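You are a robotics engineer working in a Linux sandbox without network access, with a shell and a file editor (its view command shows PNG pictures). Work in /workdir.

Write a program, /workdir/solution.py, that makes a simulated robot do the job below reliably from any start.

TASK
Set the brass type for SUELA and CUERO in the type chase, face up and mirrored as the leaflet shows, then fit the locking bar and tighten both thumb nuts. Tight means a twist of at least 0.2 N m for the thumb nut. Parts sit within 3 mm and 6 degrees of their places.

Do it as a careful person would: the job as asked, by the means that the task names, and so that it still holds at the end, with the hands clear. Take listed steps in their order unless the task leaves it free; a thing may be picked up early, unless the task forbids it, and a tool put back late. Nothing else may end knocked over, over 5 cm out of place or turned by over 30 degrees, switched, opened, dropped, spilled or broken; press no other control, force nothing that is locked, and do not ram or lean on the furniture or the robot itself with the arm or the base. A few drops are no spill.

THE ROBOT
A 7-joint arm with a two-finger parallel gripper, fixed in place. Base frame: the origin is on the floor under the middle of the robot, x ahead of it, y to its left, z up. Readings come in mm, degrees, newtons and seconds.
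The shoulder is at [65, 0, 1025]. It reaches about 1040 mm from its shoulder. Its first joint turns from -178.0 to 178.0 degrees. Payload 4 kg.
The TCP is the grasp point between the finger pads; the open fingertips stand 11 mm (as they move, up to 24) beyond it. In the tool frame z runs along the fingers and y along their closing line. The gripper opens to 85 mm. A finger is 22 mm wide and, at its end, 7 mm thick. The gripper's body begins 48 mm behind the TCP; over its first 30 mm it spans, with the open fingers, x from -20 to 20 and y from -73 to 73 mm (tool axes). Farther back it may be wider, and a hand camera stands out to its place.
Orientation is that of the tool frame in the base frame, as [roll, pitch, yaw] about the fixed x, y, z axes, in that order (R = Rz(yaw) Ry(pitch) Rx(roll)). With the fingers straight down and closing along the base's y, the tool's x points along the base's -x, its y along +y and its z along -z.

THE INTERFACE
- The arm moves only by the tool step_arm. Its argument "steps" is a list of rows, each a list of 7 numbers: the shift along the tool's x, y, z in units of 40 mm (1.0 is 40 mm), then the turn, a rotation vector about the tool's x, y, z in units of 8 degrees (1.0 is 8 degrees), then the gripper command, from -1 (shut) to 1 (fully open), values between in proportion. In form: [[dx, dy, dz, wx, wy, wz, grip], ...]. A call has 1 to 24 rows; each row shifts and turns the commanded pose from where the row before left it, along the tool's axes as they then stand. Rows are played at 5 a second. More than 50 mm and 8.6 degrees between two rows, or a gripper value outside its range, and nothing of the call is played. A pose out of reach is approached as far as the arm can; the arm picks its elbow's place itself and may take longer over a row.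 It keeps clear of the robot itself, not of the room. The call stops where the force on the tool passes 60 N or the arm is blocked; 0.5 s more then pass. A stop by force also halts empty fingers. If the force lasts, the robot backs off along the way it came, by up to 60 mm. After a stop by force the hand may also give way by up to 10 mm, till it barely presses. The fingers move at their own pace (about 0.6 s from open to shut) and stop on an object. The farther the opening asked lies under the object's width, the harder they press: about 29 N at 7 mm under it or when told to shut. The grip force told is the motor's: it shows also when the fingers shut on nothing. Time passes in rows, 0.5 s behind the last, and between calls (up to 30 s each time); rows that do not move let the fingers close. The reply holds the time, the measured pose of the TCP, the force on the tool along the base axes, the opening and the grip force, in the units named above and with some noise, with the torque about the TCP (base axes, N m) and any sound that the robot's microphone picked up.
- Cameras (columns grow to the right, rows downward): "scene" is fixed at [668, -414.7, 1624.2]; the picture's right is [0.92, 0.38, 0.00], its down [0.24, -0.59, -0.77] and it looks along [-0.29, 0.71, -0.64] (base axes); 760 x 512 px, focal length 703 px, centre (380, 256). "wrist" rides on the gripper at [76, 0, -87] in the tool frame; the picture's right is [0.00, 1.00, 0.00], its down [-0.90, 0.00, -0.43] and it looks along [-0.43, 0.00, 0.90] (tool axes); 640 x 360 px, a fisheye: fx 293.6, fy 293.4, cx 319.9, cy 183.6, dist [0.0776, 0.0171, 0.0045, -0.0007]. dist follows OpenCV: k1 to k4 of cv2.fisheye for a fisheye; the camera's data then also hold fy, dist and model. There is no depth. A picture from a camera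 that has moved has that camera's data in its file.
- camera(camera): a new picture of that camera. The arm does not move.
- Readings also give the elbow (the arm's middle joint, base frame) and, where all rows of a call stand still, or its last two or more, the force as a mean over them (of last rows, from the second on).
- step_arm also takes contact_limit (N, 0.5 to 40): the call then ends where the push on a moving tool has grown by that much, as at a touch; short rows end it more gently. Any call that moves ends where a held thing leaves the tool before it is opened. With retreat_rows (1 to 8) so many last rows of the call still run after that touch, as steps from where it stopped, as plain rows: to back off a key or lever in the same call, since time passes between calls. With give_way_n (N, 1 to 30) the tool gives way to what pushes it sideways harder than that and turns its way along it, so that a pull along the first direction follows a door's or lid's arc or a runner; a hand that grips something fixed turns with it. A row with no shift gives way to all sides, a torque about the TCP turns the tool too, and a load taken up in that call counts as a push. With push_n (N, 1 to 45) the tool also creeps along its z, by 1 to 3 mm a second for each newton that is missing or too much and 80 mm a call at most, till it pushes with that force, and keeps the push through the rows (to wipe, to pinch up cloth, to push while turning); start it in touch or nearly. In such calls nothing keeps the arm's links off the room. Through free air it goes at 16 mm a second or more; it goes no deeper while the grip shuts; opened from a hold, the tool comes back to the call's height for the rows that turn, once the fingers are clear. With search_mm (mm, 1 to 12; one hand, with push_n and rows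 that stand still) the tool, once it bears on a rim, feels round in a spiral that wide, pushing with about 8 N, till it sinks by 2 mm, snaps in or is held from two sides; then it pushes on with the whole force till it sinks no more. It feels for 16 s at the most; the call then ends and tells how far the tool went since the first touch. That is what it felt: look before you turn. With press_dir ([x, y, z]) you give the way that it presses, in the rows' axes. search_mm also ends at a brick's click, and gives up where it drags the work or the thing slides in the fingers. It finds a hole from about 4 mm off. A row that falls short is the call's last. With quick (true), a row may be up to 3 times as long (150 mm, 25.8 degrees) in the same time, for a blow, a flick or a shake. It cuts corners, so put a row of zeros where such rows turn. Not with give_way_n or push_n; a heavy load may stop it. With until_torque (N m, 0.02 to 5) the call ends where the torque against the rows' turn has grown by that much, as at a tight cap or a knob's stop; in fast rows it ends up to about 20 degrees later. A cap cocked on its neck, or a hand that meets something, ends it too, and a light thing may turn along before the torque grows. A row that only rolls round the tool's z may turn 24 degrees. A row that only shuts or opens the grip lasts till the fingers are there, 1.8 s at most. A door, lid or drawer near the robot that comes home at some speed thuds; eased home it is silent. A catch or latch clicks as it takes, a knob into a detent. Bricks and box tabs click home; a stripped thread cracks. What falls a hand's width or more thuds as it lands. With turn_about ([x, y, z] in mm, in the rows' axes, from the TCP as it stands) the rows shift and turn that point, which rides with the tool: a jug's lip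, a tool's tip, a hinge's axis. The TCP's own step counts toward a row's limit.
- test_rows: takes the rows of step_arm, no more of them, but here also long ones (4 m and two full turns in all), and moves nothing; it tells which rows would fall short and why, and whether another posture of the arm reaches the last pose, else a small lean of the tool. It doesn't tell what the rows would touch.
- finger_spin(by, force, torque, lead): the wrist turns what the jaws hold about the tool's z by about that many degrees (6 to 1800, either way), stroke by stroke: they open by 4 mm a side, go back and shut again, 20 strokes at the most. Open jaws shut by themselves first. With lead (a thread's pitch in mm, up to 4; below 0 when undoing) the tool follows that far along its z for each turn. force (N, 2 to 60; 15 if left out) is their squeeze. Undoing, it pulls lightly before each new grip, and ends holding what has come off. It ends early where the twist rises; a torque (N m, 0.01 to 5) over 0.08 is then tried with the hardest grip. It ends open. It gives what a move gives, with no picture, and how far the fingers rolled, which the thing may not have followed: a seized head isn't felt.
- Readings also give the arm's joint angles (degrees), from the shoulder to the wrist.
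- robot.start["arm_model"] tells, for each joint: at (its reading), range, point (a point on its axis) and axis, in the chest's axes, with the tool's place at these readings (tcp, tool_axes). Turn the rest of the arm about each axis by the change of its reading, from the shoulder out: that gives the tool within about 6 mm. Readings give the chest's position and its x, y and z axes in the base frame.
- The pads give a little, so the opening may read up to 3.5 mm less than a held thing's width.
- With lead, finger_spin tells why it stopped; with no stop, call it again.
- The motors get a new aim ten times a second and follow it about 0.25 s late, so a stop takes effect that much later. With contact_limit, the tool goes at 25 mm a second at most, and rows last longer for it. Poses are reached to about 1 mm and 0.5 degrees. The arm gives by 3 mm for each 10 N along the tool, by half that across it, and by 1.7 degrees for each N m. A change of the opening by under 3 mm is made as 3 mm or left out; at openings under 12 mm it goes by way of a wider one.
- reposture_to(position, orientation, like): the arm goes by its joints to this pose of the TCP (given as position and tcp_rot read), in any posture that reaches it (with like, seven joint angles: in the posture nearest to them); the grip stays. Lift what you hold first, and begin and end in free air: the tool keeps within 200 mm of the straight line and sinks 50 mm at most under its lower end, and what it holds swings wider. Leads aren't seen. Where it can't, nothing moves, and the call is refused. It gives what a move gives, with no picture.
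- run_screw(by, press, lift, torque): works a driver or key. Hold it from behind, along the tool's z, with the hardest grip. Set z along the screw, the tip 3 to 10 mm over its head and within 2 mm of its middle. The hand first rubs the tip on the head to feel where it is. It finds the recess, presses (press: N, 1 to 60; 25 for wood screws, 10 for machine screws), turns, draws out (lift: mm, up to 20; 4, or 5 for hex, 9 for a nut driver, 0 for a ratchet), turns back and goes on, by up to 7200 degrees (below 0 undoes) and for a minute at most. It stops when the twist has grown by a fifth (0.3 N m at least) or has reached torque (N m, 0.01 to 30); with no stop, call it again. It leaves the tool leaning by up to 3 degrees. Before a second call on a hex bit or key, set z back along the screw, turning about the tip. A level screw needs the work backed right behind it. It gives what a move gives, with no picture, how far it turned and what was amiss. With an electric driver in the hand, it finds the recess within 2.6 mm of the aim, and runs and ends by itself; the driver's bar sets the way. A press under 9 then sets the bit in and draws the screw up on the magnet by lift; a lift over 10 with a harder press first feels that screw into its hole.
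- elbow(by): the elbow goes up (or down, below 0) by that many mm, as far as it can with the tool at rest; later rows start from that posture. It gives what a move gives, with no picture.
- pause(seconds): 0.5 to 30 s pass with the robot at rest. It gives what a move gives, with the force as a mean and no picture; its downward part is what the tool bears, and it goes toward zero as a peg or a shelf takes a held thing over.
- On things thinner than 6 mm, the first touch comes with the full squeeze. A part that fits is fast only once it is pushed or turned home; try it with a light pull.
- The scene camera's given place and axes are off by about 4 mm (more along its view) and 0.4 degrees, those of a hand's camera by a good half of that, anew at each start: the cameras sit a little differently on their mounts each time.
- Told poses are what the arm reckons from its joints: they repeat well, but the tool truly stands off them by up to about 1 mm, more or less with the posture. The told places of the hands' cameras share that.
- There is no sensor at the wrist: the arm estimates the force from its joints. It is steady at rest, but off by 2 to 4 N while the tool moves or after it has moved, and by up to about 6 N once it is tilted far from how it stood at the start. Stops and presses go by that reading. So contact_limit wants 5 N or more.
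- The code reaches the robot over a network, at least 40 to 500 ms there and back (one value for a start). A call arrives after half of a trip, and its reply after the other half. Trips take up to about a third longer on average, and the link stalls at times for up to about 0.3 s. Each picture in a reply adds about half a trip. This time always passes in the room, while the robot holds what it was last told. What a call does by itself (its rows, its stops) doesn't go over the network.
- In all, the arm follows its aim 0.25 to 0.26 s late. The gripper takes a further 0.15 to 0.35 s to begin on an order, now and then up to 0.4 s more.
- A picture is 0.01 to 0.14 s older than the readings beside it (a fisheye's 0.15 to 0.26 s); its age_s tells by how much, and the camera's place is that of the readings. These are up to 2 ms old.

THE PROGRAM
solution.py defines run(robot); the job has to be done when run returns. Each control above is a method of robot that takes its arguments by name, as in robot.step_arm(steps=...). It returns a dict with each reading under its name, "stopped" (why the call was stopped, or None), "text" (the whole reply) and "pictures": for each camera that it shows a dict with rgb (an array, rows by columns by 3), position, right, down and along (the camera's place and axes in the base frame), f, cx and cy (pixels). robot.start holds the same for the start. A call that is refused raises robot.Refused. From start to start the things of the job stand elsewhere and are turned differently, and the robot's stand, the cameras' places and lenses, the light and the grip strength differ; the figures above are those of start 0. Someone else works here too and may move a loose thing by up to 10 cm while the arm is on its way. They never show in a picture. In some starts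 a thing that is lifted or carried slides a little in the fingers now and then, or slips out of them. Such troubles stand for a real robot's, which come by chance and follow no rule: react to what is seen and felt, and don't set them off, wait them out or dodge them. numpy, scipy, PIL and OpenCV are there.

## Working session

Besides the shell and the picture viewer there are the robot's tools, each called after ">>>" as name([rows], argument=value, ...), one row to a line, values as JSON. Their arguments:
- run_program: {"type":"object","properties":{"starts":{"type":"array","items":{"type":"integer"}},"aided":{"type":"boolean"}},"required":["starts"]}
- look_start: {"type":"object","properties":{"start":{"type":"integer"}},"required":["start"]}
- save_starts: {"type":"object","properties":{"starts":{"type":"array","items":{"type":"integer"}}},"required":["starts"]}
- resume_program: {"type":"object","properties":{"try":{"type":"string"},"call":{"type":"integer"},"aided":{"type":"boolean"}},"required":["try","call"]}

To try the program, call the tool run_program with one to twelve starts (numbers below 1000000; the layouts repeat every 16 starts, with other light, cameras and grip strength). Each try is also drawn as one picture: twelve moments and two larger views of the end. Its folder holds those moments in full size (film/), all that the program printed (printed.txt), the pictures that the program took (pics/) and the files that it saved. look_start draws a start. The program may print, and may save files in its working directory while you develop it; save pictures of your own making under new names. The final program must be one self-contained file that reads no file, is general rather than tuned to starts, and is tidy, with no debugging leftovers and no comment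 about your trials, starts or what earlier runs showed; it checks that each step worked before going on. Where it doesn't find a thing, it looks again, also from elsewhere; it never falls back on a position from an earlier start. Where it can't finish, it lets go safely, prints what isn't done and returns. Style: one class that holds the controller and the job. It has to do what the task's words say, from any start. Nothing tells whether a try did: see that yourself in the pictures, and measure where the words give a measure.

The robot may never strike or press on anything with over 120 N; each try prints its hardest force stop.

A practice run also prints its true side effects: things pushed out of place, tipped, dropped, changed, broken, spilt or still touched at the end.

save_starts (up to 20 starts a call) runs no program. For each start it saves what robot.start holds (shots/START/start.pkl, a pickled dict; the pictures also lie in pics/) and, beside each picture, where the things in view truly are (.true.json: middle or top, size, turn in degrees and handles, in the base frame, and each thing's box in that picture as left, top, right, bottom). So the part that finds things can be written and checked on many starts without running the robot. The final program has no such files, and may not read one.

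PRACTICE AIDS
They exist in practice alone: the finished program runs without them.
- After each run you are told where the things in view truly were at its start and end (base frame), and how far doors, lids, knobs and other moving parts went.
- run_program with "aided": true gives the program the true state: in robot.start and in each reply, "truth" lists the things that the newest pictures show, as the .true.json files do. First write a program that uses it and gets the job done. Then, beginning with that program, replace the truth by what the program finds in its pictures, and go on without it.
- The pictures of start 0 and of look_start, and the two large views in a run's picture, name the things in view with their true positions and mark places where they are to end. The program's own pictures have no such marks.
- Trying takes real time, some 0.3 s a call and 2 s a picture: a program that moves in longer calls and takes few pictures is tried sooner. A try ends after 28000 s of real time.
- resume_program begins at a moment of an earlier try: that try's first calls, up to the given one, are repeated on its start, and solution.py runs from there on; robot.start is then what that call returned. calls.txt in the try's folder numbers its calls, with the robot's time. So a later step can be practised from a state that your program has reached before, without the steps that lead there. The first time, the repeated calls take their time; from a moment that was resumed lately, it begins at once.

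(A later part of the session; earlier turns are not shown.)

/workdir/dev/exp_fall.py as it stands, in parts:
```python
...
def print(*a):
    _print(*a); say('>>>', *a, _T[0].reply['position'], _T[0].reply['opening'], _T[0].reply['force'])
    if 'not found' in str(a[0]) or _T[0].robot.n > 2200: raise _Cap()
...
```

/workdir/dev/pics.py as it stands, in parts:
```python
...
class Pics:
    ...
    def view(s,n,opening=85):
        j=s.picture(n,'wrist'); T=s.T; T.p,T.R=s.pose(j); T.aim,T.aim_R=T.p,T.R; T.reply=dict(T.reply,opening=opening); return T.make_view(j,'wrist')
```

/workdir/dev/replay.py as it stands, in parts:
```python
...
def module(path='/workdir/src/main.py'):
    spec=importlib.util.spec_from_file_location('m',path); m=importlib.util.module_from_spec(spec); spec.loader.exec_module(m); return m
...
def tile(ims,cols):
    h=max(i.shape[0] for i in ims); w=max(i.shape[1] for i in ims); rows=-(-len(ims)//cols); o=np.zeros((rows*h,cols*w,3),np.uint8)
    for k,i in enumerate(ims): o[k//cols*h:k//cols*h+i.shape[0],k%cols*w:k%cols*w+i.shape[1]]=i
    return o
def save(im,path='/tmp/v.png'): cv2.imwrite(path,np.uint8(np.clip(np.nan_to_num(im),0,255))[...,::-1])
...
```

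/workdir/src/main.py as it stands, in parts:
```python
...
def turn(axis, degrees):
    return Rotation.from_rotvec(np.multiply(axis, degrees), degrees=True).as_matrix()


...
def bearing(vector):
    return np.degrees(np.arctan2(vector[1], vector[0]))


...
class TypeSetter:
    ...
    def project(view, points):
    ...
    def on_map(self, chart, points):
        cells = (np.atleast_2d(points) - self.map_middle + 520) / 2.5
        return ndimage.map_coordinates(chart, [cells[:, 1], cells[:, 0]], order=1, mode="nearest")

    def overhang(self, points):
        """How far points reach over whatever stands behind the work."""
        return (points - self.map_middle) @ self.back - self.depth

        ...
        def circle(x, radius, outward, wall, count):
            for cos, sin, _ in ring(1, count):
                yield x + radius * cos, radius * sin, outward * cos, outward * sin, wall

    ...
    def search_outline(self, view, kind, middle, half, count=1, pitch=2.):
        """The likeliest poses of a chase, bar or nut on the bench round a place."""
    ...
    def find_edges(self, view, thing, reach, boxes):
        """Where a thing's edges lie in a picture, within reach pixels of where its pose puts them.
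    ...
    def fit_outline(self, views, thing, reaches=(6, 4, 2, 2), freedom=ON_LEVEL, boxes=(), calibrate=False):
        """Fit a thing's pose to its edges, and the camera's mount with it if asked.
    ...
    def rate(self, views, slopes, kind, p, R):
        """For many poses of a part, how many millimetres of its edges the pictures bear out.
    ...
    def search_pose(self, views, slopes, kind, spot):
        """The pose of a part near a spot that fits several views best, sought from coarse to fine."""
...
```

```bash
cd /workdir; sed -n 1000,1560p src/main.py
```

```text
        boxes = [(other.p, other.R, SIZE[other.kind]) for other in self.loose + [self.chase] if other is not thing]
        boxes += [(self.chase.p + self.chase.R @ part.p, self.chase.R, SIZE[part.kind]) for part in self.fitted]
        boxes += [(self.in_chase(x, 0, STUD_HEIGHT / 2), self.chase.R, (9, 9, STUD_HEIGHT)) for x in (-STUD_X, STUD_X)]
        middles, axes, sizes = map(np.array, zip(self.handle(), *boxes))
        return (abs((points - middles[:, None]) @ axes) - sizes[:, None] / 2).max(2).min()

    @staticmethod
    def hold(p, R, width, thing):
        """How many square millimetres of a thing lie between the pads."""
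        points, half = (p + (PADS * [1, width, 1]) @ R.T - thing.p) @ thing.R, SIZE[thing.kind] / 2
        inside = (abs(points) < half).all(1)
        if thing.kind == "nut":     # the disc's widest part counts alone, and twice: beside it, the pads squeeze it out
            aside = points @ np.cross(Z, R[:, 1] @ thing.R)
            inside = 2 * (inside & (abs(aside) < 3) & (points[:, 2] > COLLAR - half[2]))
        return inside.sum() * 4 / 3

    def hand_cost(self, p, R, width, thing=None):
        """How awkward a pose of the hand at the bench is; infinite where the arm does not get there."""
        twist = self.wrist(p, R)[1]
        if not self.reachable(p, R):
            return np.inf
        sides = p + np.array([[96, 0, -87], [0, 60, -60], [0, -60, -60], [0, 0, -260]]) @ R.T
        return (abs(twist - self.wrist(self.aim, self.aim_R)[1]) / 100 + 3 * max(0, self.overhang(sides).max() - 25)
                + 20 * max(0, 3 - self.clearance(p, R, width, thing)))

    @staticmethod
    def best_rest(kind, R):
        """For a thing with these axes in the hand: how near to upright it can be set down, and at which pitch."""
        rests = [(round(up @ R[:, 2]), np.degrees(np.arctan2(up[0], -up[2])))
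                 for axis, size in zip(R.T, SIZE[kind]) for up in (axis, -axis) if abs(up[1]) < .5 and size < 30]
        return max(((upright, pitch) for upright, pitch in rests if min(PITCHES) - 4 < pitch < max(PITCHES) + 4),
                   key=lambda rest: (rest[0], -abs(rest[1])), default=(-9, 0))

    def stances(self, thing):
        """The ways to set the hand square to a thing or, if that lies tilted, upright over it; each with its cost."""
        size = SIZE[thing.kind]
        frames = [turn(Z, swing) for swing in range(0, 360, 15 if thing.kind == "nut" else 90)] + [*SIDES[[1, 3]]]
        for frame, pitch in itertools.product(frames, PITCHES):
            by_rim = thing.kind == "nut" and abs(frame[2, 1]) < .5
            across, width = thing.R @ frame[:, 1], size[0] if by_rim else abs(frame[:, 1]) @ size
            if abs(across[2]) > .6 or width > 30:
                continue
            down = unit(across[2] * across - Z)
            square = np.column_stack([np.cross(across, down), across, down]) @ turn(Y, pitch)
            held_R = square.T @ thing.R @ (frame if by_rim else np.eye(3))
            final = thing.stands and pitch == 0 and abs(held_R[1, 1]) > .9
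            if final and thing.kind != "nut":
                final = self.reachable(self.chase.p, self.chase.R @ held_R.T)
            upright, _ = self.best_rest(thing.kind, held_R)
            cost = 30 * (not final) + 60 * (1 - upright) + .3 * abs(pitch) + 70 * abs(across[2])
            yield Record(R=square, down=down, held_R=held_R, width=width, final=final, cost=cost)
        for swing in range(0, 360, 15) if abs(thing.R[2]).max() < .98 else ():
            R = hand_axes(bearing(thing.R[:, 0]) + swing)
            width = abs(R[:, 1] @ thing.R) @ size
            if width < 34:
                yield Record(R=R, down=-Z, held_R=R.T @ thing.R, width=width, final=False, cost=25 + 2.5 * width)

    def plan_grasp(self, thing):
        """The best grasp that the arm reaches and that keeps clear of other things.

        A final grasp is one in which the thing can go straight to the chase."""
        size, best = SIZE[thing.kind], Record(cost=np.inf)
        height, stride = abs(thing.R[2]) @ size, 22 if thing.kind == "bar" else 4.5
        variants = sorted((.2 * roll ** 2 + 3 * abs(steps) + 2.5 * lift, roll, steps, lift) for roll, steps, lift
                          in itertools.product((0, -4, 4, -8, 8), range(-2, 3), (0, 3, 6, 9, 12, 15)))
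        for stance in sorted(self.stances(thing), key=lambda stance: stance.cost):
            for cost, roll, steps, lift in variants:
                if stance.cost + cost >= best.cost:
                    break
                R, final = stance.R @ turn(X, roll), stance.final and not steps and not lift
                corner = 11 * abs(R[2, 0]) + (stance.width / 2 + 13) * abs(R[2, 1])
                middle, over_foot = thing.p, lift + (2 if thing.kind == "bar" else 4)
                if thing.kind == "bar":
                    middle, height = thing.p + steps * stride * thing.R[:, 0], abs(thing.R[2, 1:]) @ size[1:]
                elif final and thing.kind in WIDTH:
                    # The fingers stay over the pocket's rim, and behind the side that will meet the last letter set.
                    middle, over_foot = thing.p - thing.R[:, 0] * (12.5 - size[0] / 2), max(12 - corner, over_foot)
                else:
                    middle = thing.p + steps * stride * unit(at_height(R[:, 0], 0))
                p = middle + (over_foot + corner - height / 2) * stance.down / stance.down[2] - TIP * R[:, 2]
                hold = self.hold(p, R, stance.width, thing)
                if over_foot > height - 5 or hold < LEAST_HOLD:
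                    continue
                cost += stance.cost + 30 * (stance.final and not final) + self.hand_cost(p, R, stance.width, thing)
                # A shallow grasp is apt to miss, and so is one that has missed before.
                cost += 12 * min(lift, max(0, over_foot + 9 - height)) + 1.5 * max(0, FIRM_HOLD - hold)
                cost += 25 * sum(np.linalg.norm(p - old.p) < 12 and np.trace(R.T @ old.R) > 2.8 for old in self.missed)
                if cost < best.cost:
                    best = Record(p=p, R=R, down=stance.down, held_R=stance.held_R, width=stance.width,
                                  final=final, cost=cost)
        return best

    def unlist(self, thing):
        self.loose = [other for other in self.loose if other is not thing]

    def grasp_for(self, thing):
        grasp = self.plan_grasp(thing)
        if grasp.cost == np.inf:
            raise RuntimeError(f"{thing.kind} is out of reach")
        return grasp

    def pick(self, thing):
        """Look closely at a thing that stands on the bench, and take it."""
        for _ in range(3):
            grasp = self.grasp_for(thing)
            self.gap = grasp.width + 18
            self.travel(grasp.p - 55 * grasp.R[:, 2], grasp.R)
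            seen = self.recognise(self.look(), thing, [thing])
            if not seen or seen.kind != thing.kind:
                self.unlist(thing)
                seen = self.examine(thing)
                if seen and seen.stands and seen.kind == thing.kind:
                    return self.take(seen)
                self.mirages.append(thing)
                raise RuntimeError(f"{thing.kind} is not where it was seen")
            if seen.kind in ("S", "O", "bar") and seen.R[:, 0] @ thing.R[:, 0] < 0:
                seen.R = seen.R @ turn(Z, 180)
            seen.R = thing.R if seen.kind == "nut" else seen.R
            steady = np.linalg.norm(seen.p - thing.p) < 8 and seen.R[:, 0] @ thing.R[:, 0] > .98
            thing.p, thing.R = seen.p, seen.R
            if steady:
                return self.take(thing)
        raise RuntimeError(f"{thing.kind} does not keep its place")

    def take(self, thing):
        """Shut the fingers on a thing whose pose has just been seen."""
        grasp = self.grasp_for(thing)
        self.unlist(thing)
        self.missed.append(grasp)
        self.gap, self.handled = grasp.width + 9, True
        self.travel(grasp.p - 28 * grasp.down, grasp.R)
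        if self.feel(grasp.p, step=3, limit=9) and np.linalg.norm(self.p - grasp.p) > (2.5 if thing.stands else 5):
            raise RuntimeError(f"the fingers met something on their way round {thing.kind}")
        self.grip(0)
        width = self.reply["opening"]
        least, most = (grasp.width - 2.5, grasp.width + 2.5) if thing.stands else (7, grasp.width + 6)
        if not least < width < most:
            self.grip(max(width, grasp.width) + 9)
            raise RuntimeError(f"the fingers missed {thing.kind}")
        self.missed.pop()
        self.held = Record(kind=thing.kind, p=(thing.p - self.p) @ self.R * [1, 0, 1], R=grasp.held_R,
                           width=width, final=grasp.final, origin=(thing, grasp.p, grasp.R))
        self.lift()

    def lift(self):
        """Lift the held thing over its neighbours and on, away from the bench's edge if that is near."""
        places = self.aim + np.vstack([0 * Z, ring(40, 12)])
        room = self.on_map(2.5 * ndimage.distance_transform_edt(self.off_bench == 0), places)
        if room[0] < 60:
            self.glide(self.aim + 30 * Z, step=15)
            self.glide(at_height(places[room.argmax()], self.level + CARRY), step=15)
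        self.rise()

    def hand_for(self, p, R):
        """The hand's pose that puts the held thing at a pose."""
        hand = R @ self.held.R.T
        return p - hand @ self.held.p, hand

    def let_go(self):
        width, self.held = self.held.width, None
        self.grip(width + 6)
        self.rise()

    def plan_parking(self):
        """A bare spot in sight where the held thing rests as near to upright as can be and is easy to take again.

        Returns the thing as it would lie there and the hand's pose for that, or None."""
        room = 2.5 * ndimage.distance_transform_edt(self.bare_bench(self.look("scene")))
        held, size, here = self.held, SIZE[self.held.kind], self.aim + self.aim_R @ self.held.p
        upright, pitch = self.best_rest(held.kind, held.R)
        # A bar that would stand on its edge is leant over so far that it settles on its broad side.
        leans = [turn(X, lean) for lean in ((38, -38) if held.kind == "bar" and not upright else (0,))]
        lying = hand_axes(bearing(self.aim_R[:, 0]), pitch) @ held.R
        options = []
        for p in (at_height(self.map_middle, self.level + abs(lying[2]) @ size / 2) + lattice(300, 20)).reshape(-1, 3):
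            for extra in range(-100, 101, 25) if 340 < np.hypot(*(p - SHOULDER)[:2]) < 660 else ():
                R = turn(Z, bearing(p - SHOULDER) - bearing(here - SHOULDER) + extra) @ lying
                space = self.on_map(room, p + np.outer(np.linspace(-.5, .5, 7) * size[0], R[:, 0])).min()
                pose = self.hand_for(p, R)
                swing = self.wrist(*pose)[1] - self.wrist(self.aim, self.aim_R)[1]
                if space > 20 and abs(swing) < 140 and self.reachable(*pose):
                    cost = np.linalg.norm(p - here) + abs(extra) / 2 + 3 * max(0, self.overhang(p) + 100)
                    option = Record(kind=held.kind, p=p, R=R, stands=upright == 1)
                    options.append((cost / 8 + 2 * max(0, 50 - space), option))
        least, plan = np.inf, None
        for (cost, option), lean in itertools.product(sorted(options, key=lambda option: option[0])[:600], leans):
            pose = self.hand_for(option.p, option.R @ lean)
            cost += self.hand_cost(*pose, held.width)
            if cost < least - 15 and (cost := cost + self.plan_grasp(option).cost) < least:
                least, plan = cost, (option, *pose)
        return plan

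    def park(self):
        """Put the held thing down on a bare spot or, if none shows wherever the arm stands, where it came from."""
        self.rise()
        plan = self.plan_parking()
        for x in (-120, 120):
            if not plan:
                above = self.within_reach(self.in_chase(x, 0, 170))
                self.travel(above, self.along_rows(above)[0])
                plan = self.plan_parking()
        parked, goal, hand = plan or self.held.origin
        move = self.glide if plan else self.travel
        move(at_height(goal, self.level + CARRY), hand)
        self.glide(goal + 30 * Z, step=12)
        self.feel(goal - 10 * Z, step=2)
        self.let_go()
        return parked

    def list_as_standing(self, thing):
        thing.stands, thing.sure, thing.plain, thing.clearness = True, True, True, np.inf
        self.loose.append(thing)

    def stand_up(self, thing):
        """Bring a part that lies anyhow to stand on the bench; tell whether one was there."""
        self.unlist(thing)
        for turns in range(7):
            seen = self.examine(thing)
            if not seen:
                self.mirages += [] if turns else [thing]
                return turns > 0
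            if seen.stands:
                self.list_as_standing(seen)
                return True
            self.take(seen)
            thing = self.park()
        raise RuntimeError(f"{thing.kind} could not be stood up")

    def take_stock(self):
        """Find all loose parts anew, stand up those that have fallen, and see that the set letters are in place."""
        before, self.loose, close = [thing for thing in self.loose if thing.sure], [], False
        for _ in range(8):
            views = self.survey(close)
            self.loose += [thing for thing in before
                           if thing.kind in self.missing() and not self.among(thing, self.loose)]
            for thing in self.loose:
                thing.sure = thing.sure or thing.plain and not self.handled or self.among(thing, before)
                if thing.sure:
                    self.bench |= (abs((self.map_cells() - thing.p) @ thing.R) < SIZE[thing.kind] / 2 + 20).all(-1)
            for doubtful in [thing for thing in self.loose if not thing.sure]:
                self.stand_up(doubtful)
            if self.missing() and (self.handled or close) and any(map(self.stand_up, self.suspects(views))):
                continue
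            if not self.review_rows():
                continue
            if not self.missing():
                self.unseated = []
                return
            if close:
                break
            close = True
        raise RuntimeError("not found: " + ", ".join(self.missing().elements()))

    def fetch(self, kind):
        """Take a part in a grasp fit for the chase, by way of a nearer spot if need be."""
        things = [thing for thing in self.loose if thing.kind == kind]
        if not things:
            raise RuntimeError(f"no {kind} is known to be left")
        thing = min(things, key=lambda thing: self.plan_grasp(thing).cost)
        for _ in range(4):
            self.pick(thing)
            if self.held.final:
                return
            thing = self.park()
            self.list_as_standing(thing)
        raise RuntimeError(f"{kind} could not be taken upright")

    # ------------------------------------------------------------------ the job

    def held_for(self, x, y, bottom, swing=0):
        """The hand's pose with the held part at a place in the chase, its underside that far over the plate."""
        middle = self.in_chase(x, y, bottom + SIZE[self.held.kind][2] / 2)
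        return self.hand_for(middle, self.chase.R @ turn(Z, swing))

    def underside(self):
        """How far the held part's underside is over the plate."""
        return (self.p + self.R @ self.held.p)[2] - SIZE[self.held.kind][2] / 2 - self.in_chase(0, 0, 0)[2]

    def held_pose(self):
        return Record(kind=self.held.kind, p=self.p + self.R @ self.held.p, R=self.R @ self.held.R)

    def hover(self, x, y, swing=0):
        """Bring the held part over a place in the chase, and see where the chase is now."""
        for _ in range(3):
            self.travel(*self.held_for(x, y, 34, swing))
            view = self.look()
            if self.check_chase(view):
                return view
            self.locate_chase()
        raise RuntimeError("the chase is not where it was seen")

    def lower(self, x, y, rim, bottom, swing=0):
        """Lower the held part to just over a rim, aim anew and go on down; tell whether it touched."""
        p, R = self.held_for(x, y, rim + 1.5, swing)
        if self.feel(p, R):
            return True
        return self.feel(self.held_for(x, y, bottom, swing)[0] + at_height(p - self.p, 0), step=1.2)

    def letters_in(self, row):
        return [part for part in self.fitted if part.row is row]

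    def unfit(self, part):
        """Strike a part off those in the chase; returns it as a loose thing at its place there."""
        self.fitted = [other for other in self.fitted if other is not part]
        return Record(kind=part.kind, p=self.chase.p + self.chase.R @ part.p, R=self.chase.R, stands=False)

    def seated(self, view, part):
        """Whether a view shows a letter face up on its pocket's floor; notes its place along the row."""
        for short in (0, 3):
            block = Record(kind=part.kind, p=self.chase.p + self.chase.R @ (part.p - short * X), R=self.chase.R)
            for fit in self.fit_blocks(view, [block], face_only=True):
                x, y, _ = (fit.p - self.chase.p) @ self.chase.R
                if (fit.score > .7 and abs(y - part.row.y) < 2 and abs(x - part.packed) < 4
                        and abs(turn_between(block.R, fit.R)[2]) < 6):
                    part.p[0] = x
                    return True
        return False

    def look_at_letter(self, part):
        """Whether a set letter is seated, as seen from either end of its row."""
        for R in self.along_rows(self.chase.p):
            self.rise()
            self.grip(50)
            self.travel(at_height(self.in_chase(part.packed, part.row.y, 0), self.level + CARRY) - 20 * R[:, 0], R)
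            view = self.look()
            if self.check_chase(view) and self.seated(view, part):
                return True
        return False

    def review_rows(self):
        """Tell whether the open end of each row is in order; a letter that is not counts as loose again."""
        ends = [] if any(part.kind == "bar" for part in self.fitted) else [self.letters_in(row)[-1:] for row in ROWS]
        unseated = [self.unfit(part) for part in itertools.chain(*ends) if not self.look_at_letter(part)]
        self.unseated += unseated
        return not unseated

    def fetch_letter(self, row):
        """Take the next letter of a row or, if the one before it leaves too little room for the last, that one."""
        before = self.letters_in(row)
        if len(before) < len(row.word) - 1 or before[-1].packed - before[-1].p[0] < 1.8:
            return self.fetch(row.word[len(before)])
        letter = self.unfit(before[-1])
        self.unseated.append(letter)
        self.take(Record(kind=letter.kind, p=letter.p, R=letter.R, stands=True))
        self.unseated.pop()
        if not self.held.final:
            raise RuntimeError(f"{letter.kind} could not be taken upright")

    def set_letter(self, row):
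        """Set a letter of a row: into the pocket, along it up to its neighbour, and down."""
        self.fetch_letter(row)
        before, char = self.letters_in(row), self.held.kind
        half, tops = WIDTH[char] / 2, SIZE[char][2] - POCKET_DEPTH
        end = before[-1].p[0] - WIDTH[before[-1].kind] / 2 if before else row.half
        packed = row.half - sum(WIDTH[part.kind] for part in before) - half
        entry = end - half - min(4, (end + row.half) / 2 - half)
        view = self.hover(entry - 5, row.y)
        fits = self.fit_blocks(view, [self.held_pose()], np.array([[*self.R[:, 0], 0, 0, 0]]))
        shift = (fits[0].p - self.held_pose().p) @ self.R[:, 0] if fits else np.inf
        if abs(shift) > 4 or fits[0].score < .45:
            raise RuntimeError(f"{char} has shifted in the fingers")
        self.held.p[0] += shift
        sight = self.held.p - self.eye
        self.glide(*self.held_for(entry, row.y, tops + 10), step=6)
        for along, across in ((0, 0), (0, .6), (0, -.6), (.9, 0), (.9, .6), (.9, -.6), (-.9, 0), (0, 1.2), (0, -1.2)):
            if not self.lower(entry + along, row.y + across, 0, -POCKET_DEPTH - 7):
                raise RuntimeError(f"{char} touches nothing in its pocket")
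            # The picture cannot tell a slide along its line of sight; the height of the touch can.
            surface = tops if self.underside() > tops - 2 else 0 if self.underside() > -1.5 else -POCKET_DEPTH
            slide = self.underside() - surface
            if 1 < abs(slide) < 6.5:
                self.held.p = self.held.p + slide * sight / sight[2]
            if surface < 0:
                break
            entry -= surface == tops
            self.glide(self.aim + 4 * Z, step=4)
        else:
            raise RuntimeError(f"{char} does not go into its pocket")
        place = entry + along
        if len(before) < len(row.word) - 1:
            place = packed
            self.glide(self.aim + 1.5 * Z)
            self.feel(self.held_for(packed + .3, row.y + across, 1.2 - POCKET_DEPTH)[0], limit=12)
            self.feel(self.aim - 4 * Z, step=1, limit=5)
        part = Record(kind=char, row=row, packed=packed,
                      p=np.array([place, row.y, (SIZE["chase"][2] + SIZE[char][2]) / 2 - POCKET_DEPTH]))
        self.fitted.append(part)
        self.let_go()
        view = self.look()
        if not (self.check_chase(view) and self.seated(view, part) or self.look_at_letter(part)):
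            self.unseated.append(self.unfit(part))
            raise RuntimeError(f"{char} is not seated")

    def press_on(self, x, height):
        """How far over a height the shut fingers touch, on the line between the rows."""
        p = self.in_chase(x, 0, height + TIP)
        self.rise()
        self.grip(0)
        self.travel(p + 17 * Z, self.along_rows(p)[0])
        self.feel(p - 4 * Z)
        excess = self.p[2] - p[2]
        self.rise()
        return excess

    def fit_bar(self):
        """Thread the bar on both studs and let it down between the rows."""
        self.fetch("bar")
        way = self.along_rows(self.chase.p)[0][:, 0] @ self.chase.R[:, 0]
        swing = 0 if self.held.R[0, 0] * way > 0 else 180
        view = self.hover(20 * way, 0, swing)
        slides = np.c_[self.R.T[[0, 2]], np.zeros((2, 3))]
        fit = self.fit_outline([view], self.held_pose(), (10, 6, 4, 2, 2), slides)
        if fit.score > .4:
            self.held.p = (fit.p - self.p) @ self.R
        lowest = SIZE["S"][2] - POCKET_DEPTH + 1 - (self.held.p[2] + SIZE["bar"][2] / 2 - TIP)
        self.glide(*self.held_for(0, 0, STUD_HEIGHT + 8, swing), step=6)
        for along, across in ((0, 0), (0, 1), (0, -1), (1, 0), (-1, 0), (2, 0), (-2, 0)):
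            if not self.lower(along, across, STUD_HEIGHT, lowest, swing) or self.underside() < STUD_HEIGHT - 4:
                break
            self.glide(self.aim + 4 * Z, step=4)
        else:
            raise RuntimeError("the bar does not go onto its studs")
        self.let_go()
        if not any(max([abs(self.press_on(x, SIZE["bar"][2])) for x in (-58, 58)]) < 2 for _ in range(2)):
            raise RuntimeError("the bar does not lie on the plate")
        self.fitted.append(Record(kind="bar", row=None, p=(SIZE["chase"] + SIZE["bar"]) * Z / 2))

    def place_nut(self, x):
        """Put a thumb nut on a stud."""
        self.fetch("nut")
        hand = self.along_rows(self.in_chase(x, 0, 0))[0]
        self.held.R = hand.T @ self.chase.R
        self.hover(x - 35 * hand[:, 0] @ self.chase.R[:, 0], 0)
        self.glide(*self.held_for(x, 0, STUD_HEIGHT + 12), step=12)
        self.lower(x, 0, STUD_HEIGHT, STUD_HEIGHT - 10)
        if self.underside() > STUD_HEIGHT - 3:
            self.play([(self.aim, self.aim_R)] * 3, push_n=8, search_mm=4)
        if self.underside() > STUD_HEIGHT - 2:
            raise RuntimeError("the nut does not go onto its stud")
        self.let_go()
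        height = (SIZE["chase"][2] + SIZE["nut"][2]) / 2 + SIZE["bar"][2]
        self.fitted.append(Record(kind="nut", row=None, p=np.array([x, 0, height]), tight=False, tries=0))

    def stroke(self, p, R, degrees, step, twist):
        """Take the nut anew at a pose and turn it; tell whether it resisted with a twist, and the angle turned."""
        self.grip(38)
        self.roll(min(0, wrap(bearing(self.aim_R[:, 0]) - bearing(R[:, 0]) + 90) - 90))
        self.glide(p, R)
        self.grip(0)
        if abs(self.reply["opening"] - SIZE["nut"][0]) > 2.5:
            self.grip(38)
            raise RuntimeError("the fingers missed the nut")
        resisted = self.roll(degrees, step, until_torque=twist)
        return resisted, wrap(bearing(R[:, 0]) - bearing(self.R[:, 0]))

    def screw_down(self, x, gap):
        """Turn a nut down by a gap and on till the hand stalls or slips; tell whether it then resists the twist."""
        p = self.in_chase(x, 0, SIZE["bar"][2] + COLLAR + .5 + TIP)
        self.grip(38)
        self.travel(p + 22 * Z, hand_axes(bearing(p - SHOULDER)))
        self.roll(-85)
        R = hand_axes(bearing(p - SHOULDER) + 85)
        if self.feel(p, R, step=3, limit=12) and self.p[2] > p[2] + 4:
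            raise RuntimeError("the fingers met something on their way round the nut")
        left, stalls = 360 * (gap / THREAD + .8), 0
        while left > 0 and stalls < 3:
            _, turned = self.stroke(p, R, 170, 22, MOST_TWIST)
            left, stalls = left - turned, stalls + 1 if turned < 60 else 0
        # The arm's sense of twist is rough, so it is asked several times, each over more than a facet of the rim.
        proven = sum(self.stroke(p, R, 38, 3, TWIST)[0] for _ in range(5)) >= 3
        self.grip(38)
        return proven

    def tighten(self, nut):
        """Screw a nut down till it resists the twist asked for and is felt to sit on the bar."""
        x, proven = nut.p[0], False
        nut.tries += 1
        R = self.along_rows(self.in_chase(x, 0, 0))[0]
        self.rise()
        self.grip(38)
        self.travel(at_height(self.in_chase(x, 0, 0), self.level + CARRY) - 35 * R[:, 0], R)
        if not self.check_chase(self.look()):
            self.locate_chase()
        for rounds_left in (3, 2, 1, 0):
            gap = self.press_on(x, SIZE["bar"][2] + SIZE["nut"][2])
            if not -1.3 < gap < 10:
                self.unfit(nut)
                raise RuntimeError("the nut is not on its stud")
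            nut.tight = proven and gap < .8
            if nut.tight:
                return
            proven = rounds_left and self.screw_down(x, gap)
        raise RuntimeError("the nut does not get tight")

    def steps_left(self):
        """What is still to do, in its order: a name, a method and its arguments for each step."""
        steps = [(f"{char} of {row.word}", self.set_letter, row)
                 for row in ROWS for char in row.word[len(self.letters_in(row)):]]
        if all(part.kind != "bar" for part in self.fitted):
            steps.append(("the locking bar", self.fit_bar))
        nuts = sorted((part for part in self.fitted if part.kind == "nut"), key=lambda nut: nut.tries)
        steps += [("a thumb nut", self.place_nut, x) for x in (STUD_X, -STUD_X) if all(nut.p[0] != x for nut in nuts)]
        return steps + [("tightening a thumb nut", self.tighten, nut) for nut in nuts if not nut.tight]

    def free_hand(self):
        """Put down whatever is held and get clear of the bench."""
        if self.held and self.held.final:
            self.list_as_standing(self.park())
        elif self.held:
            self.park()
        self.rise()
        self.grip(50)

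    def draw_back(self):
        """End with the hand empty and well above the work."""
        for _ in range(3):
            try:
                self.free_hand()
                self.glide(self.within_reach(at_height(self.aim, max(self.aim[2], self.level + 200))))
                return
            except (RuntimeError, ValueError, self.robot.Refused) as trouble:
                print(f"While drawing back: {trouble}")

    def work(self):
        """Go through the steps; after any trouble, free the hand and take stock before going on."""
        measured, in_order, fewest, tries = False, False, np.inf, 0
        while self.steps_left() and tries < 9:
            tries += 1
            try:
                if not measured:
                    self.find_chase()
                    self.calibrate()
                    measured = True
                elif not in_order:
                    self.free_hand()
                    self.locate_chase()
                if not in_order:
                    self.take_stock()
                    in_order = True
                _, step, *arguments = self.steps_left()[0]
                step(*arguments)
            except (RuntimeError, ValueError, self.robot.Refused) as trouble:
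                print(f"Trouble: {trouble}")
                in_order = False
            if len(self.steps_left()) < fewest:
                fewest, tries = len(self.steps_left()), 0
        self.draw_back()
        left = [step[0] for step in self.steps_left()]
        print("Not done: " + ", ".join(left) if left else "The job is done.")


def run(robot):
    TypeSetter(robot).work()
```

```bash
cd /workdir; cat dev/pics.py; cat /tmp/i.py; ls runs | tail -30; cat runs/042_start312/printed.txt; cat runs/042_start313/printed.txt
```

```text
"""A controller rebuilt from the pictures of a try alone."""
import sys,json,glob,os; sys.path.insert(0,'/workdir/dev')
from replay import *
from scipy.spatial.transform import Rotation
class Pics:
    def __init__(s,run,m):
        s.d=sorted(glob.glob(f'/workdir/runs/{run}*'))[0]+'/pics/'; s.m=m
        s.ns=sorted(int(os.path.basename(f).split('_')[0]) for f in glob.glob(s.d+'*_wrist.png'))
        w=s.picture(0,'wrist'); s.M=np.column_stack([[0,1,0],[-.9026,0,-.4305],[-.4305,0,.9026]]); p,R=s.pose(w)
        class Rb: start=dict(position=p,tcp_rot=Rotation.from_matrix(R).as_euler('xyz',degrees=True),opening=85,pictures=dict(scene=s.picture(0,'scene'),wrist=w))
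        T=s.T=m.TypeSetter(Rb); T.find_chase()
        T.chase=T.chase_near(s.view(s.ns[1]),250,m.AT_ANY_LEVEL); views=[s.view(n) for n in s.ns[2:7]]
        one,other=(T.chase_near(v,150,m.AT_ANY_LEVEL).p for v in (views[1],views[3]))
        T.chase.p=m.at_height((one+other)/2,T.level+9.5); T.mount[:3]=(T.chase.p-one)@views[1].told_R
        fit=T.fit_outline([T.mounted(v,T.mount) for v in views],T.chase,(8,6,4,2,2),calibrate=True); T.chase,T.mount=fit,fit.mount
        for n in s.ns[7:11]: T.map_bench(s.view(n))
    def picture(s,n,c):
        j=json.load(open(s.d+f'{n:03d}_{c}.json')); j['rgb']=cv2.imread(s.d+f'{n:03d}_{c}.png')[...,::-1]; return j
    def pose(s,j):
        R=Rotation.from_matrix(np.column_stack([j['right'],j['down'],j['along']])@s.M.T).as_matrix(); return np.array(j['position'])-R@[76,0,-87],R
    def view(s,n,opening=85):
        j=s.picture(n,'wrist'); T=s.T; T.p,T.R=s.pose(j); T.aim,T.aim_R=T.p,T.R; T.reply=dict(T.reply,opening=opening); return T.make_view(j,'wrist')
import sys; sys.path.insert(0,'/workdir/dev')
from pics import *
m=module(); P=Pics('042_start313',m); T=P.T
print(T.chase.p,m.bearing(T.chase.R[:,0]),T.level)
def exam(T,views,thing):
    it=iter(views); T.rise=lambda:None; T.grip=lambda g:None; T.travel=lambda p,R:None; T.look=lambda:next(it)
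    return T.examine(thing)
ims=[]
for ns in ([882,885,890,893],[923,926,931,934],[970,973,978,981],[1011,1014,1019,1022],[1057,1060,1065,1068],[1098,1101,1106,1109],[1184,1187,1192,1195]):
    views=[P.view(n) for n in ns]
    f=exam(T,views,m.Record(kind='nut',p=m.at_height(np.mean([v.p for v in views],0),747),stands=False))
    if not f: print(ns[0],None,np.mean([v.p for v in views],0)); f=m.Record(kind='nut',p=m.at_height(np.mean([v.p for v in views],0),747),R=np.eye(3),stands=False)
    print(ns[0],f.p,f.R[2],f.stands,getattr(f,'score',0))
    g=T.plan_grasp(f); print('   tip',g.p+24*g.R[:,2],'y',g.R[:,1],'z',g.R[:,2],'w',g.width,'cost %.0f'%g.cost); T.missed.append(g)
    for v in views:
        c=np.int32(T.project(v,f.p)); im=cv2.copyMakeBorder(np.uint8(v.rgb),50,50,50,50,0); ims.append(cv2.resize(im[c[1]+10:c[1]+90,c[0]+10:c[0]+90],None,fx=2,fy=2))
save(tile(ims,12))
038_start112
038_start23
039_start300
039_start301
039_start302
039_start303
039_start304
039_start305
039_start306
039_start307
040_start12
040_start3
040_start6
040_start9
041_start10
041_start13
041_start2
041_start7
042_start308
042_start309
042_start310
042_start311
042_start312
042_start313
042_start314
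042_start315
042_start316
042_start317
042_start318
042_start319
Trouble: not found: bar
Trouble: not found: bar
Trouble: not found: bar
Trouble: not found: bar
Trouble: not found: bar
Trouble: not found: bar
Trouble: not found: bar
Trouble: not found: bar
Trouble: not found: bar
Trouble: the fingers missed E
The job is done.
Trouble: E slipped out of the fingers
Trouble: E slipped out of the fingers
Trouble: E slipped out of the fingers
Trouble: the fingers met something on their way round L
Trouble: nut slipped out of the fingers
Trouble: the fingers missed nut
Trouble: the fingers missed nut
Trouble: the fingers missed nut
Trouble: the fingers missed nut
Trouble: the fingers missed nut
Trouble: the fingers missed nut
Trouble: the fingers missed nut
Trouble: the fingers missed nut
Not done: a thumb nut, a thumb nut
```

```bash
cd /workdir; cat > /tmp/k.py <<'E'
import sys; sys.path.insert(0,'/workdir/dev')
from pics import *
m=module(); P=Pics('042_start312',m); T=P.T
print(T.chase.p,m.bearing(T.chase.R[:,0]),T.level,T.depth)
print(P.ns[:60])
true=m.Record(kind='bar',p=np.array([696,581,744.5]),R=m.turn(m.Z,84))
ims=[]
for n in P.ns[7:40]:
    v=P.view(n)
    px=T.project(v,true.p)
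    middle = v.p + v.R[:, 2] * (T.level - v.p[2]) / v.R[2, 2]
    gs=T.search_outline(v,'bar',middle,380,5)
    fits=[T.fit_outline([v],g,(4,2,2)) for g in gs]
    f=T.fit_outline([v],true,(6,4,2,2))
    print(n,v.p.round(),px.round(),'truefit',f.p.round(1),round(m.bearing(f.R[:,0]),1),round(f.score,2),'off',T.on_map(T.off_bench,f.p).round(),'over',T.overhang(f.p).round(),'| cands',[(tuple(g.p[:2].round()),round(g.score,2)) for g in fits if np.linalg.norm(g.p-true.p)<60])
E
python3 /tmp/k.py; ls runs/042_start312; head -c 1500 runs/042_start312/*.txt | head -60
```

```text
[616.19 309.86 749.5 ] -90.07297740079267 740 149.1988693161671
[0, 6, 10, 13, 20, 26, 30, 40, 44, 48, 52, 57, 61, 67, 70, 75, 79, 83, 87, 91, 95, 99, 102, 106, 109, 113, 116, 121, 124, 130, 133, 138, 141, 147, 150, 157, 164, 169, 175, 180, 187, 191, 194, 197, 201, 204, 207, 211, 214, 217, 221, 224, 228, 232, 237, 240, 245, 248, 253, 256]
40 [ 516.  400. 1058.] [183. 206.] truefit [698.1 581.1 744.5] 83.8 0.66 off [0.] over -74.0 | cands []
44 [ 586.  322. 1058.] [241. 253.] truefit [697.8 581.2 744.5] 84.0 0.6 off [0.] over -74.0 | cands [((np.float64(698.0), np.float64(581.0)), np.float64(0.6))]
48 [ 615.  185. 1059.] [271. 317.] truefit [698.1 581.3 744.5] 83.9 0.6 off [0.] over -74.0 | cands [((np.float64(698.0), np.float64(580.0)), np.float64(0.62))]
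52 [ 614.   25. 1058.] [279. 366.] truefit [694.9 558.9 744.5] 85.1 0.61 off [0.] over -77.0 | cands []
57 [623. 417. 921.] [100. 167.] truefit [697.1 580.9 744.5] 84.1 0.45 off [0.] over -75.0 | cands [((np.float64(697.0), np.float64(581.0)), np.float64(0.45))]
61 [627. 413. 920.] [101. 174.] truefit [697.1 580.9 744.5] 84.0 0.46 off [0.] over -75.0 | cands [((np.float64(697.0), np.float64(581.0)), np.float64(0.46))]
67 [526. 527. 920.] [537. 170.] truefit [696.9 579.1 744.5] 84.3 0.57 off [0.] over -75.0 | cands [((np.float64(681.0), np.float64(577.0)), np.float64(0.42)), ((np.float64(697.0), np.float64(579.0)), np.float64(0.57))]
70 [522. 530. 920.] [535. 179.] truefit [696.2 578.8 744.5] 84.3 0.52 off [0.] over -76.0 | cands [((np.float64(696.0), np.float64(579.0)), np.float64(0.52)), ((np.float64(680.0), np.float64(576.0)), np.float64(0.42)), ((np.float64(681.0), np.float64(591.0)), np.float64(0.34))]
75 [490.  76. 988.] [ 538. -397.] truefit [696.  581.  744.5] 84.0 0.0 off [0.] over -76.0 | cands []
79 [490. 186. 988.] [ 548. -324.] truefit [696.  581.  744.5] 84.0 0.0 off [0.] over -76.0 | cands []
83 [489. 294. 989.] [ 558. -237.] truefit [696.  581.  744.5] 84.0 0.0 off [0.] over -76.0 | cands []
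87 [488. 405. 989.] [ 564. -127.] truefit [696.  581.  744.5] 84.0 0.0 off [0.] over -76.0 | cands []
91 [487. 515. 989.] [558.  -4.] truefit [695.7 580.7 744.5] 83.9 0.5 off [0.] over -76.0 | cands []
95 [479. 614. 989.] [546. 105.] truefit [695.7 580.2 744.5] 84.0 0.54 off [0.] over -76.0 | cands [((np.float64(696.0), np.float64(580.0)), np.float64(0.54)), ((np.float64(681.0), np.float64(586.0)), np.float64(0.39))]
99 [570. 531. 989.] [475.  -4.] truefit [696.6 580.6 744.5] 84.1 0.74 off [0.] over -76.0 | cands []
102 [617. 473. 988.] [425. -85.] truefit [696.4 580.3 744.5] 84.1 0.38 off [0.] over -76.0 | cands []
106 [664. 397. 988.] [ 363. -177.] truefit [696.  581.  744.5] 84.0 0.0 off [0.] over -76.0 | cands []
109 [678. 295. 988.] [ 345. -281.] truefit [696.  581.  744.5] 84.0 0.0 off [0.] over -76.0 | cands []
113 [678. 185. 988.] [ 343. -370.] truefit [696.  581.  744.5] 84.0 0.0 off [0.] over -76.0 | cands []
116 [678.  75. 988.] [ 341. -437.] truefit [696.  581.  744.5] 84.0 0.0 off [0.] over -76.0 | cands []
121 [455. 341. 920.] [711.  20.] truefit [696.  581.  744.5] 84.0 0.0 off [0.] over -76.0 | cands []
124 [596. 435. 920.] [576. -32.] truefit [696.5 580.7 744.5] 84.2 0.52 off [0.] over -76.0 | cands []
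130 [677. 307. 920.] [153. 306.] truefit [696.  581.  744.5] 84.0 0.0 off [0.] over -76.0 | cands [((np.float64(707.0), np.float64(564.0)), np.float64(0.0))]
133 [535. 214. 920.] [ 34. 288.] truefit [697.8 580.2 744.5] 83.8 0.5 off [0.] over -74.0 | cands [((np.float64(683.0), np.float64(561.0)), np.float64(0.29)), ((np.float64(672.0), np.float64(561.0)), np.float64(0.2))]
138 [756.  19. 919.] [319. 438.] truefit [696.  581.  744.5] 84.0 0.0 off [0.] over -76.0 | cands []
141 [758.   2. 921.] [319. 444.] truefit [696.  581.  744.5] 84.0 0.0 off [0.] over -76.0 | cands []
147 [744. 152. 920.] [ 320. -481.] truefit [696.  581.  744.5] 84.0 0.0 off [0.] over -76.0 | cands []
150 [744. 169. 920.] [ 318. -470.] truefit [696.  581.  744.5] 84.0 0.0 off [0.] over -76.0 | cands []
157 [ 617.  385. 1016.] [ 414. -165.] truefit [696.  581.  744.5] 84.0 0.0 off [0.] over -76.0 | cands []
164 [ 517.  399. 1058.] [184. 205.] truefit [698.3 581.1 744.5] 83.8 0.67 off [0.] over -74.0 | cands [((np.float64(698.0), np.float64(581.0)), np.float64(0.67))]
169 [ 585.  322. 1059.] [240. 252.] truefit [698.2 581.5 744.5] 83.9 0.6 off [0.] over -74.0 | cands [((np.float64(698.0), np.float64(581.0)), np.float64(0.6))]
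175 [ 614.  184. 1058.] [270. 317.] truefit [698.  581.1 744.5] 84.0 0.62 off [0.] over -74.0 | cands [((np.float64(698.0), np.float64(580.0)), np.float64(0.61))]
180 [ 613.   25. 1059.] [279. 368.] truefit [697.7 583.1 744.5] 84.8 0.52 off [0.] over -74.0 | cands []
calls.txt
film
film.png
pics
printed.txt
solution.py
==> runs/042_start312/calls.txt <==
1 3.1 s step_arm
2 8.7 s reposture_to
3 11.1 s step_arm
4 12.5 s pause
5 12.9 s camera
6 16.0 s step_arm
7 17.4 s pause
8 17.8 s camera
9 19.3 s step_arm
10 20.6 s pause
11 21.0 s camera
12 22.5 s step_arm
13 27.2 s reposture_to
14 28.4 s step_arm
15 29.8 s pause
16 30.1 s camera
17 31.4 s step_arm
18 36.8 s reposture_to
19 37.9 s step_arm
20 39.3 s pause
21 39.7 s camera
22 41.2 s step_arm
23 42.6 s pause
24 42.9 s camera
25 44.9 s step_arm
26 46.2 s step_arm
27 50.2 s step_arm
28 51.9 s step_arm
29 56.0 s step_arm
30 58.1 s step_arm
31 59.5 s pause
32 59.9 s camera
33 67.7 s step_arm
34 69.1 s pause
35 69.5 s camera
36 78.5 s step_arm
37 79.9 s pause
38 80.3 s camera
39 88.0 s step_arm
40 89.5 s pause
41 89.9 s camera
42 98.6 s step_arm
43 102.1 s step_arm
44 103.5 s pause
45 104.0 s camera
46 106.0 s step_arm
47 107.4 s pause
48 107.8 s camera
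49 109.4 s step_arm
50 119.6 s reposture_to
51 121.0 s step_arm
52 122.3 s pause
53 122.7 s camera
54 124.0 s step_arm
55 125.3 s pause
56 125.7 s camera
57 129.2 s step_arm
58 133.1 s step_arm
59 134.4 s pause
```

```bash
cd /workdir; cat > /tmp/k.py <<'E'
import sys; sys.path.insert(0,'/workdir/dev')
from pics import *
m=module(); P=Pics('042_start312',m); T=P.T
true=m.Record(kind='bar',p=np.array([696,581,744.5]),R=m.turn(m.Z,84))
ims=[]
for n in (44,57,67,70):
    v=P.view(n)
    f=T.fit_outline([v],true,(6,4,2,2))
    px,ac,found,seen=T.find_edges(v,f,2,[])
    c=np.int32(T.project(v,f.p)); im=cv2.copyMakeBorder(np.uint8(v.rgb),200,200,200,200,0)
    h=130
    im=cv2.resize(im[c[1]+200-h:c[1]+200+h,c[0]+200-h:c[0]+200+h],None,fx=3,fy=3,interpolation=cv2.INTER_CUBIC)
    for p,fo,se in zip(px,found,seen):
        q=np.int32((p-c+h+.5)*3)
        if se: cv2.circle(im,tuple(map(int,q)),2,(0,255,0) if fo else (255,0,0),-1)
    ims.append(im)
save(tile(ims,2))
views=[P.view(n) for n in (57,61,67,70)]
print(T.fit_outline(views,true,(6,4,2,2)))
slopes=[T.slopes(v,'bar',[]) for v in views]
print(T.search_pose(views,slopes,'bar',true.p))
print(T.rate(views,[cv2.GaussianBlur(s,(0,0),.8) for s in slopes],'bar',true.p[None],true.R[None]))
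E
python3 /tmp/k.py
```

```text
namespace(kind='bar', p=array([696.96, 580.93, 744.5 ]), R=array([[ 0.1 , -0.99,  0.  ],
       [ 0.99,  0.1 ,  0.  ],
       [ 0.  ,  0.  ,  1.  ]]), score=np.float64(0.4554794520547945), mount=array([], dtype=float64))
namespace(kind='bar', p=array([713.57, 588.01, 753.92]), R=array([[ 0.15, -0.95, -0.29],
       [ 0.99,  0.13,  0.09],
       [-0.04, -0.3 ,  0.95]]), score=np.float64(43.92991235054934), stands=False)
[24.25]
```

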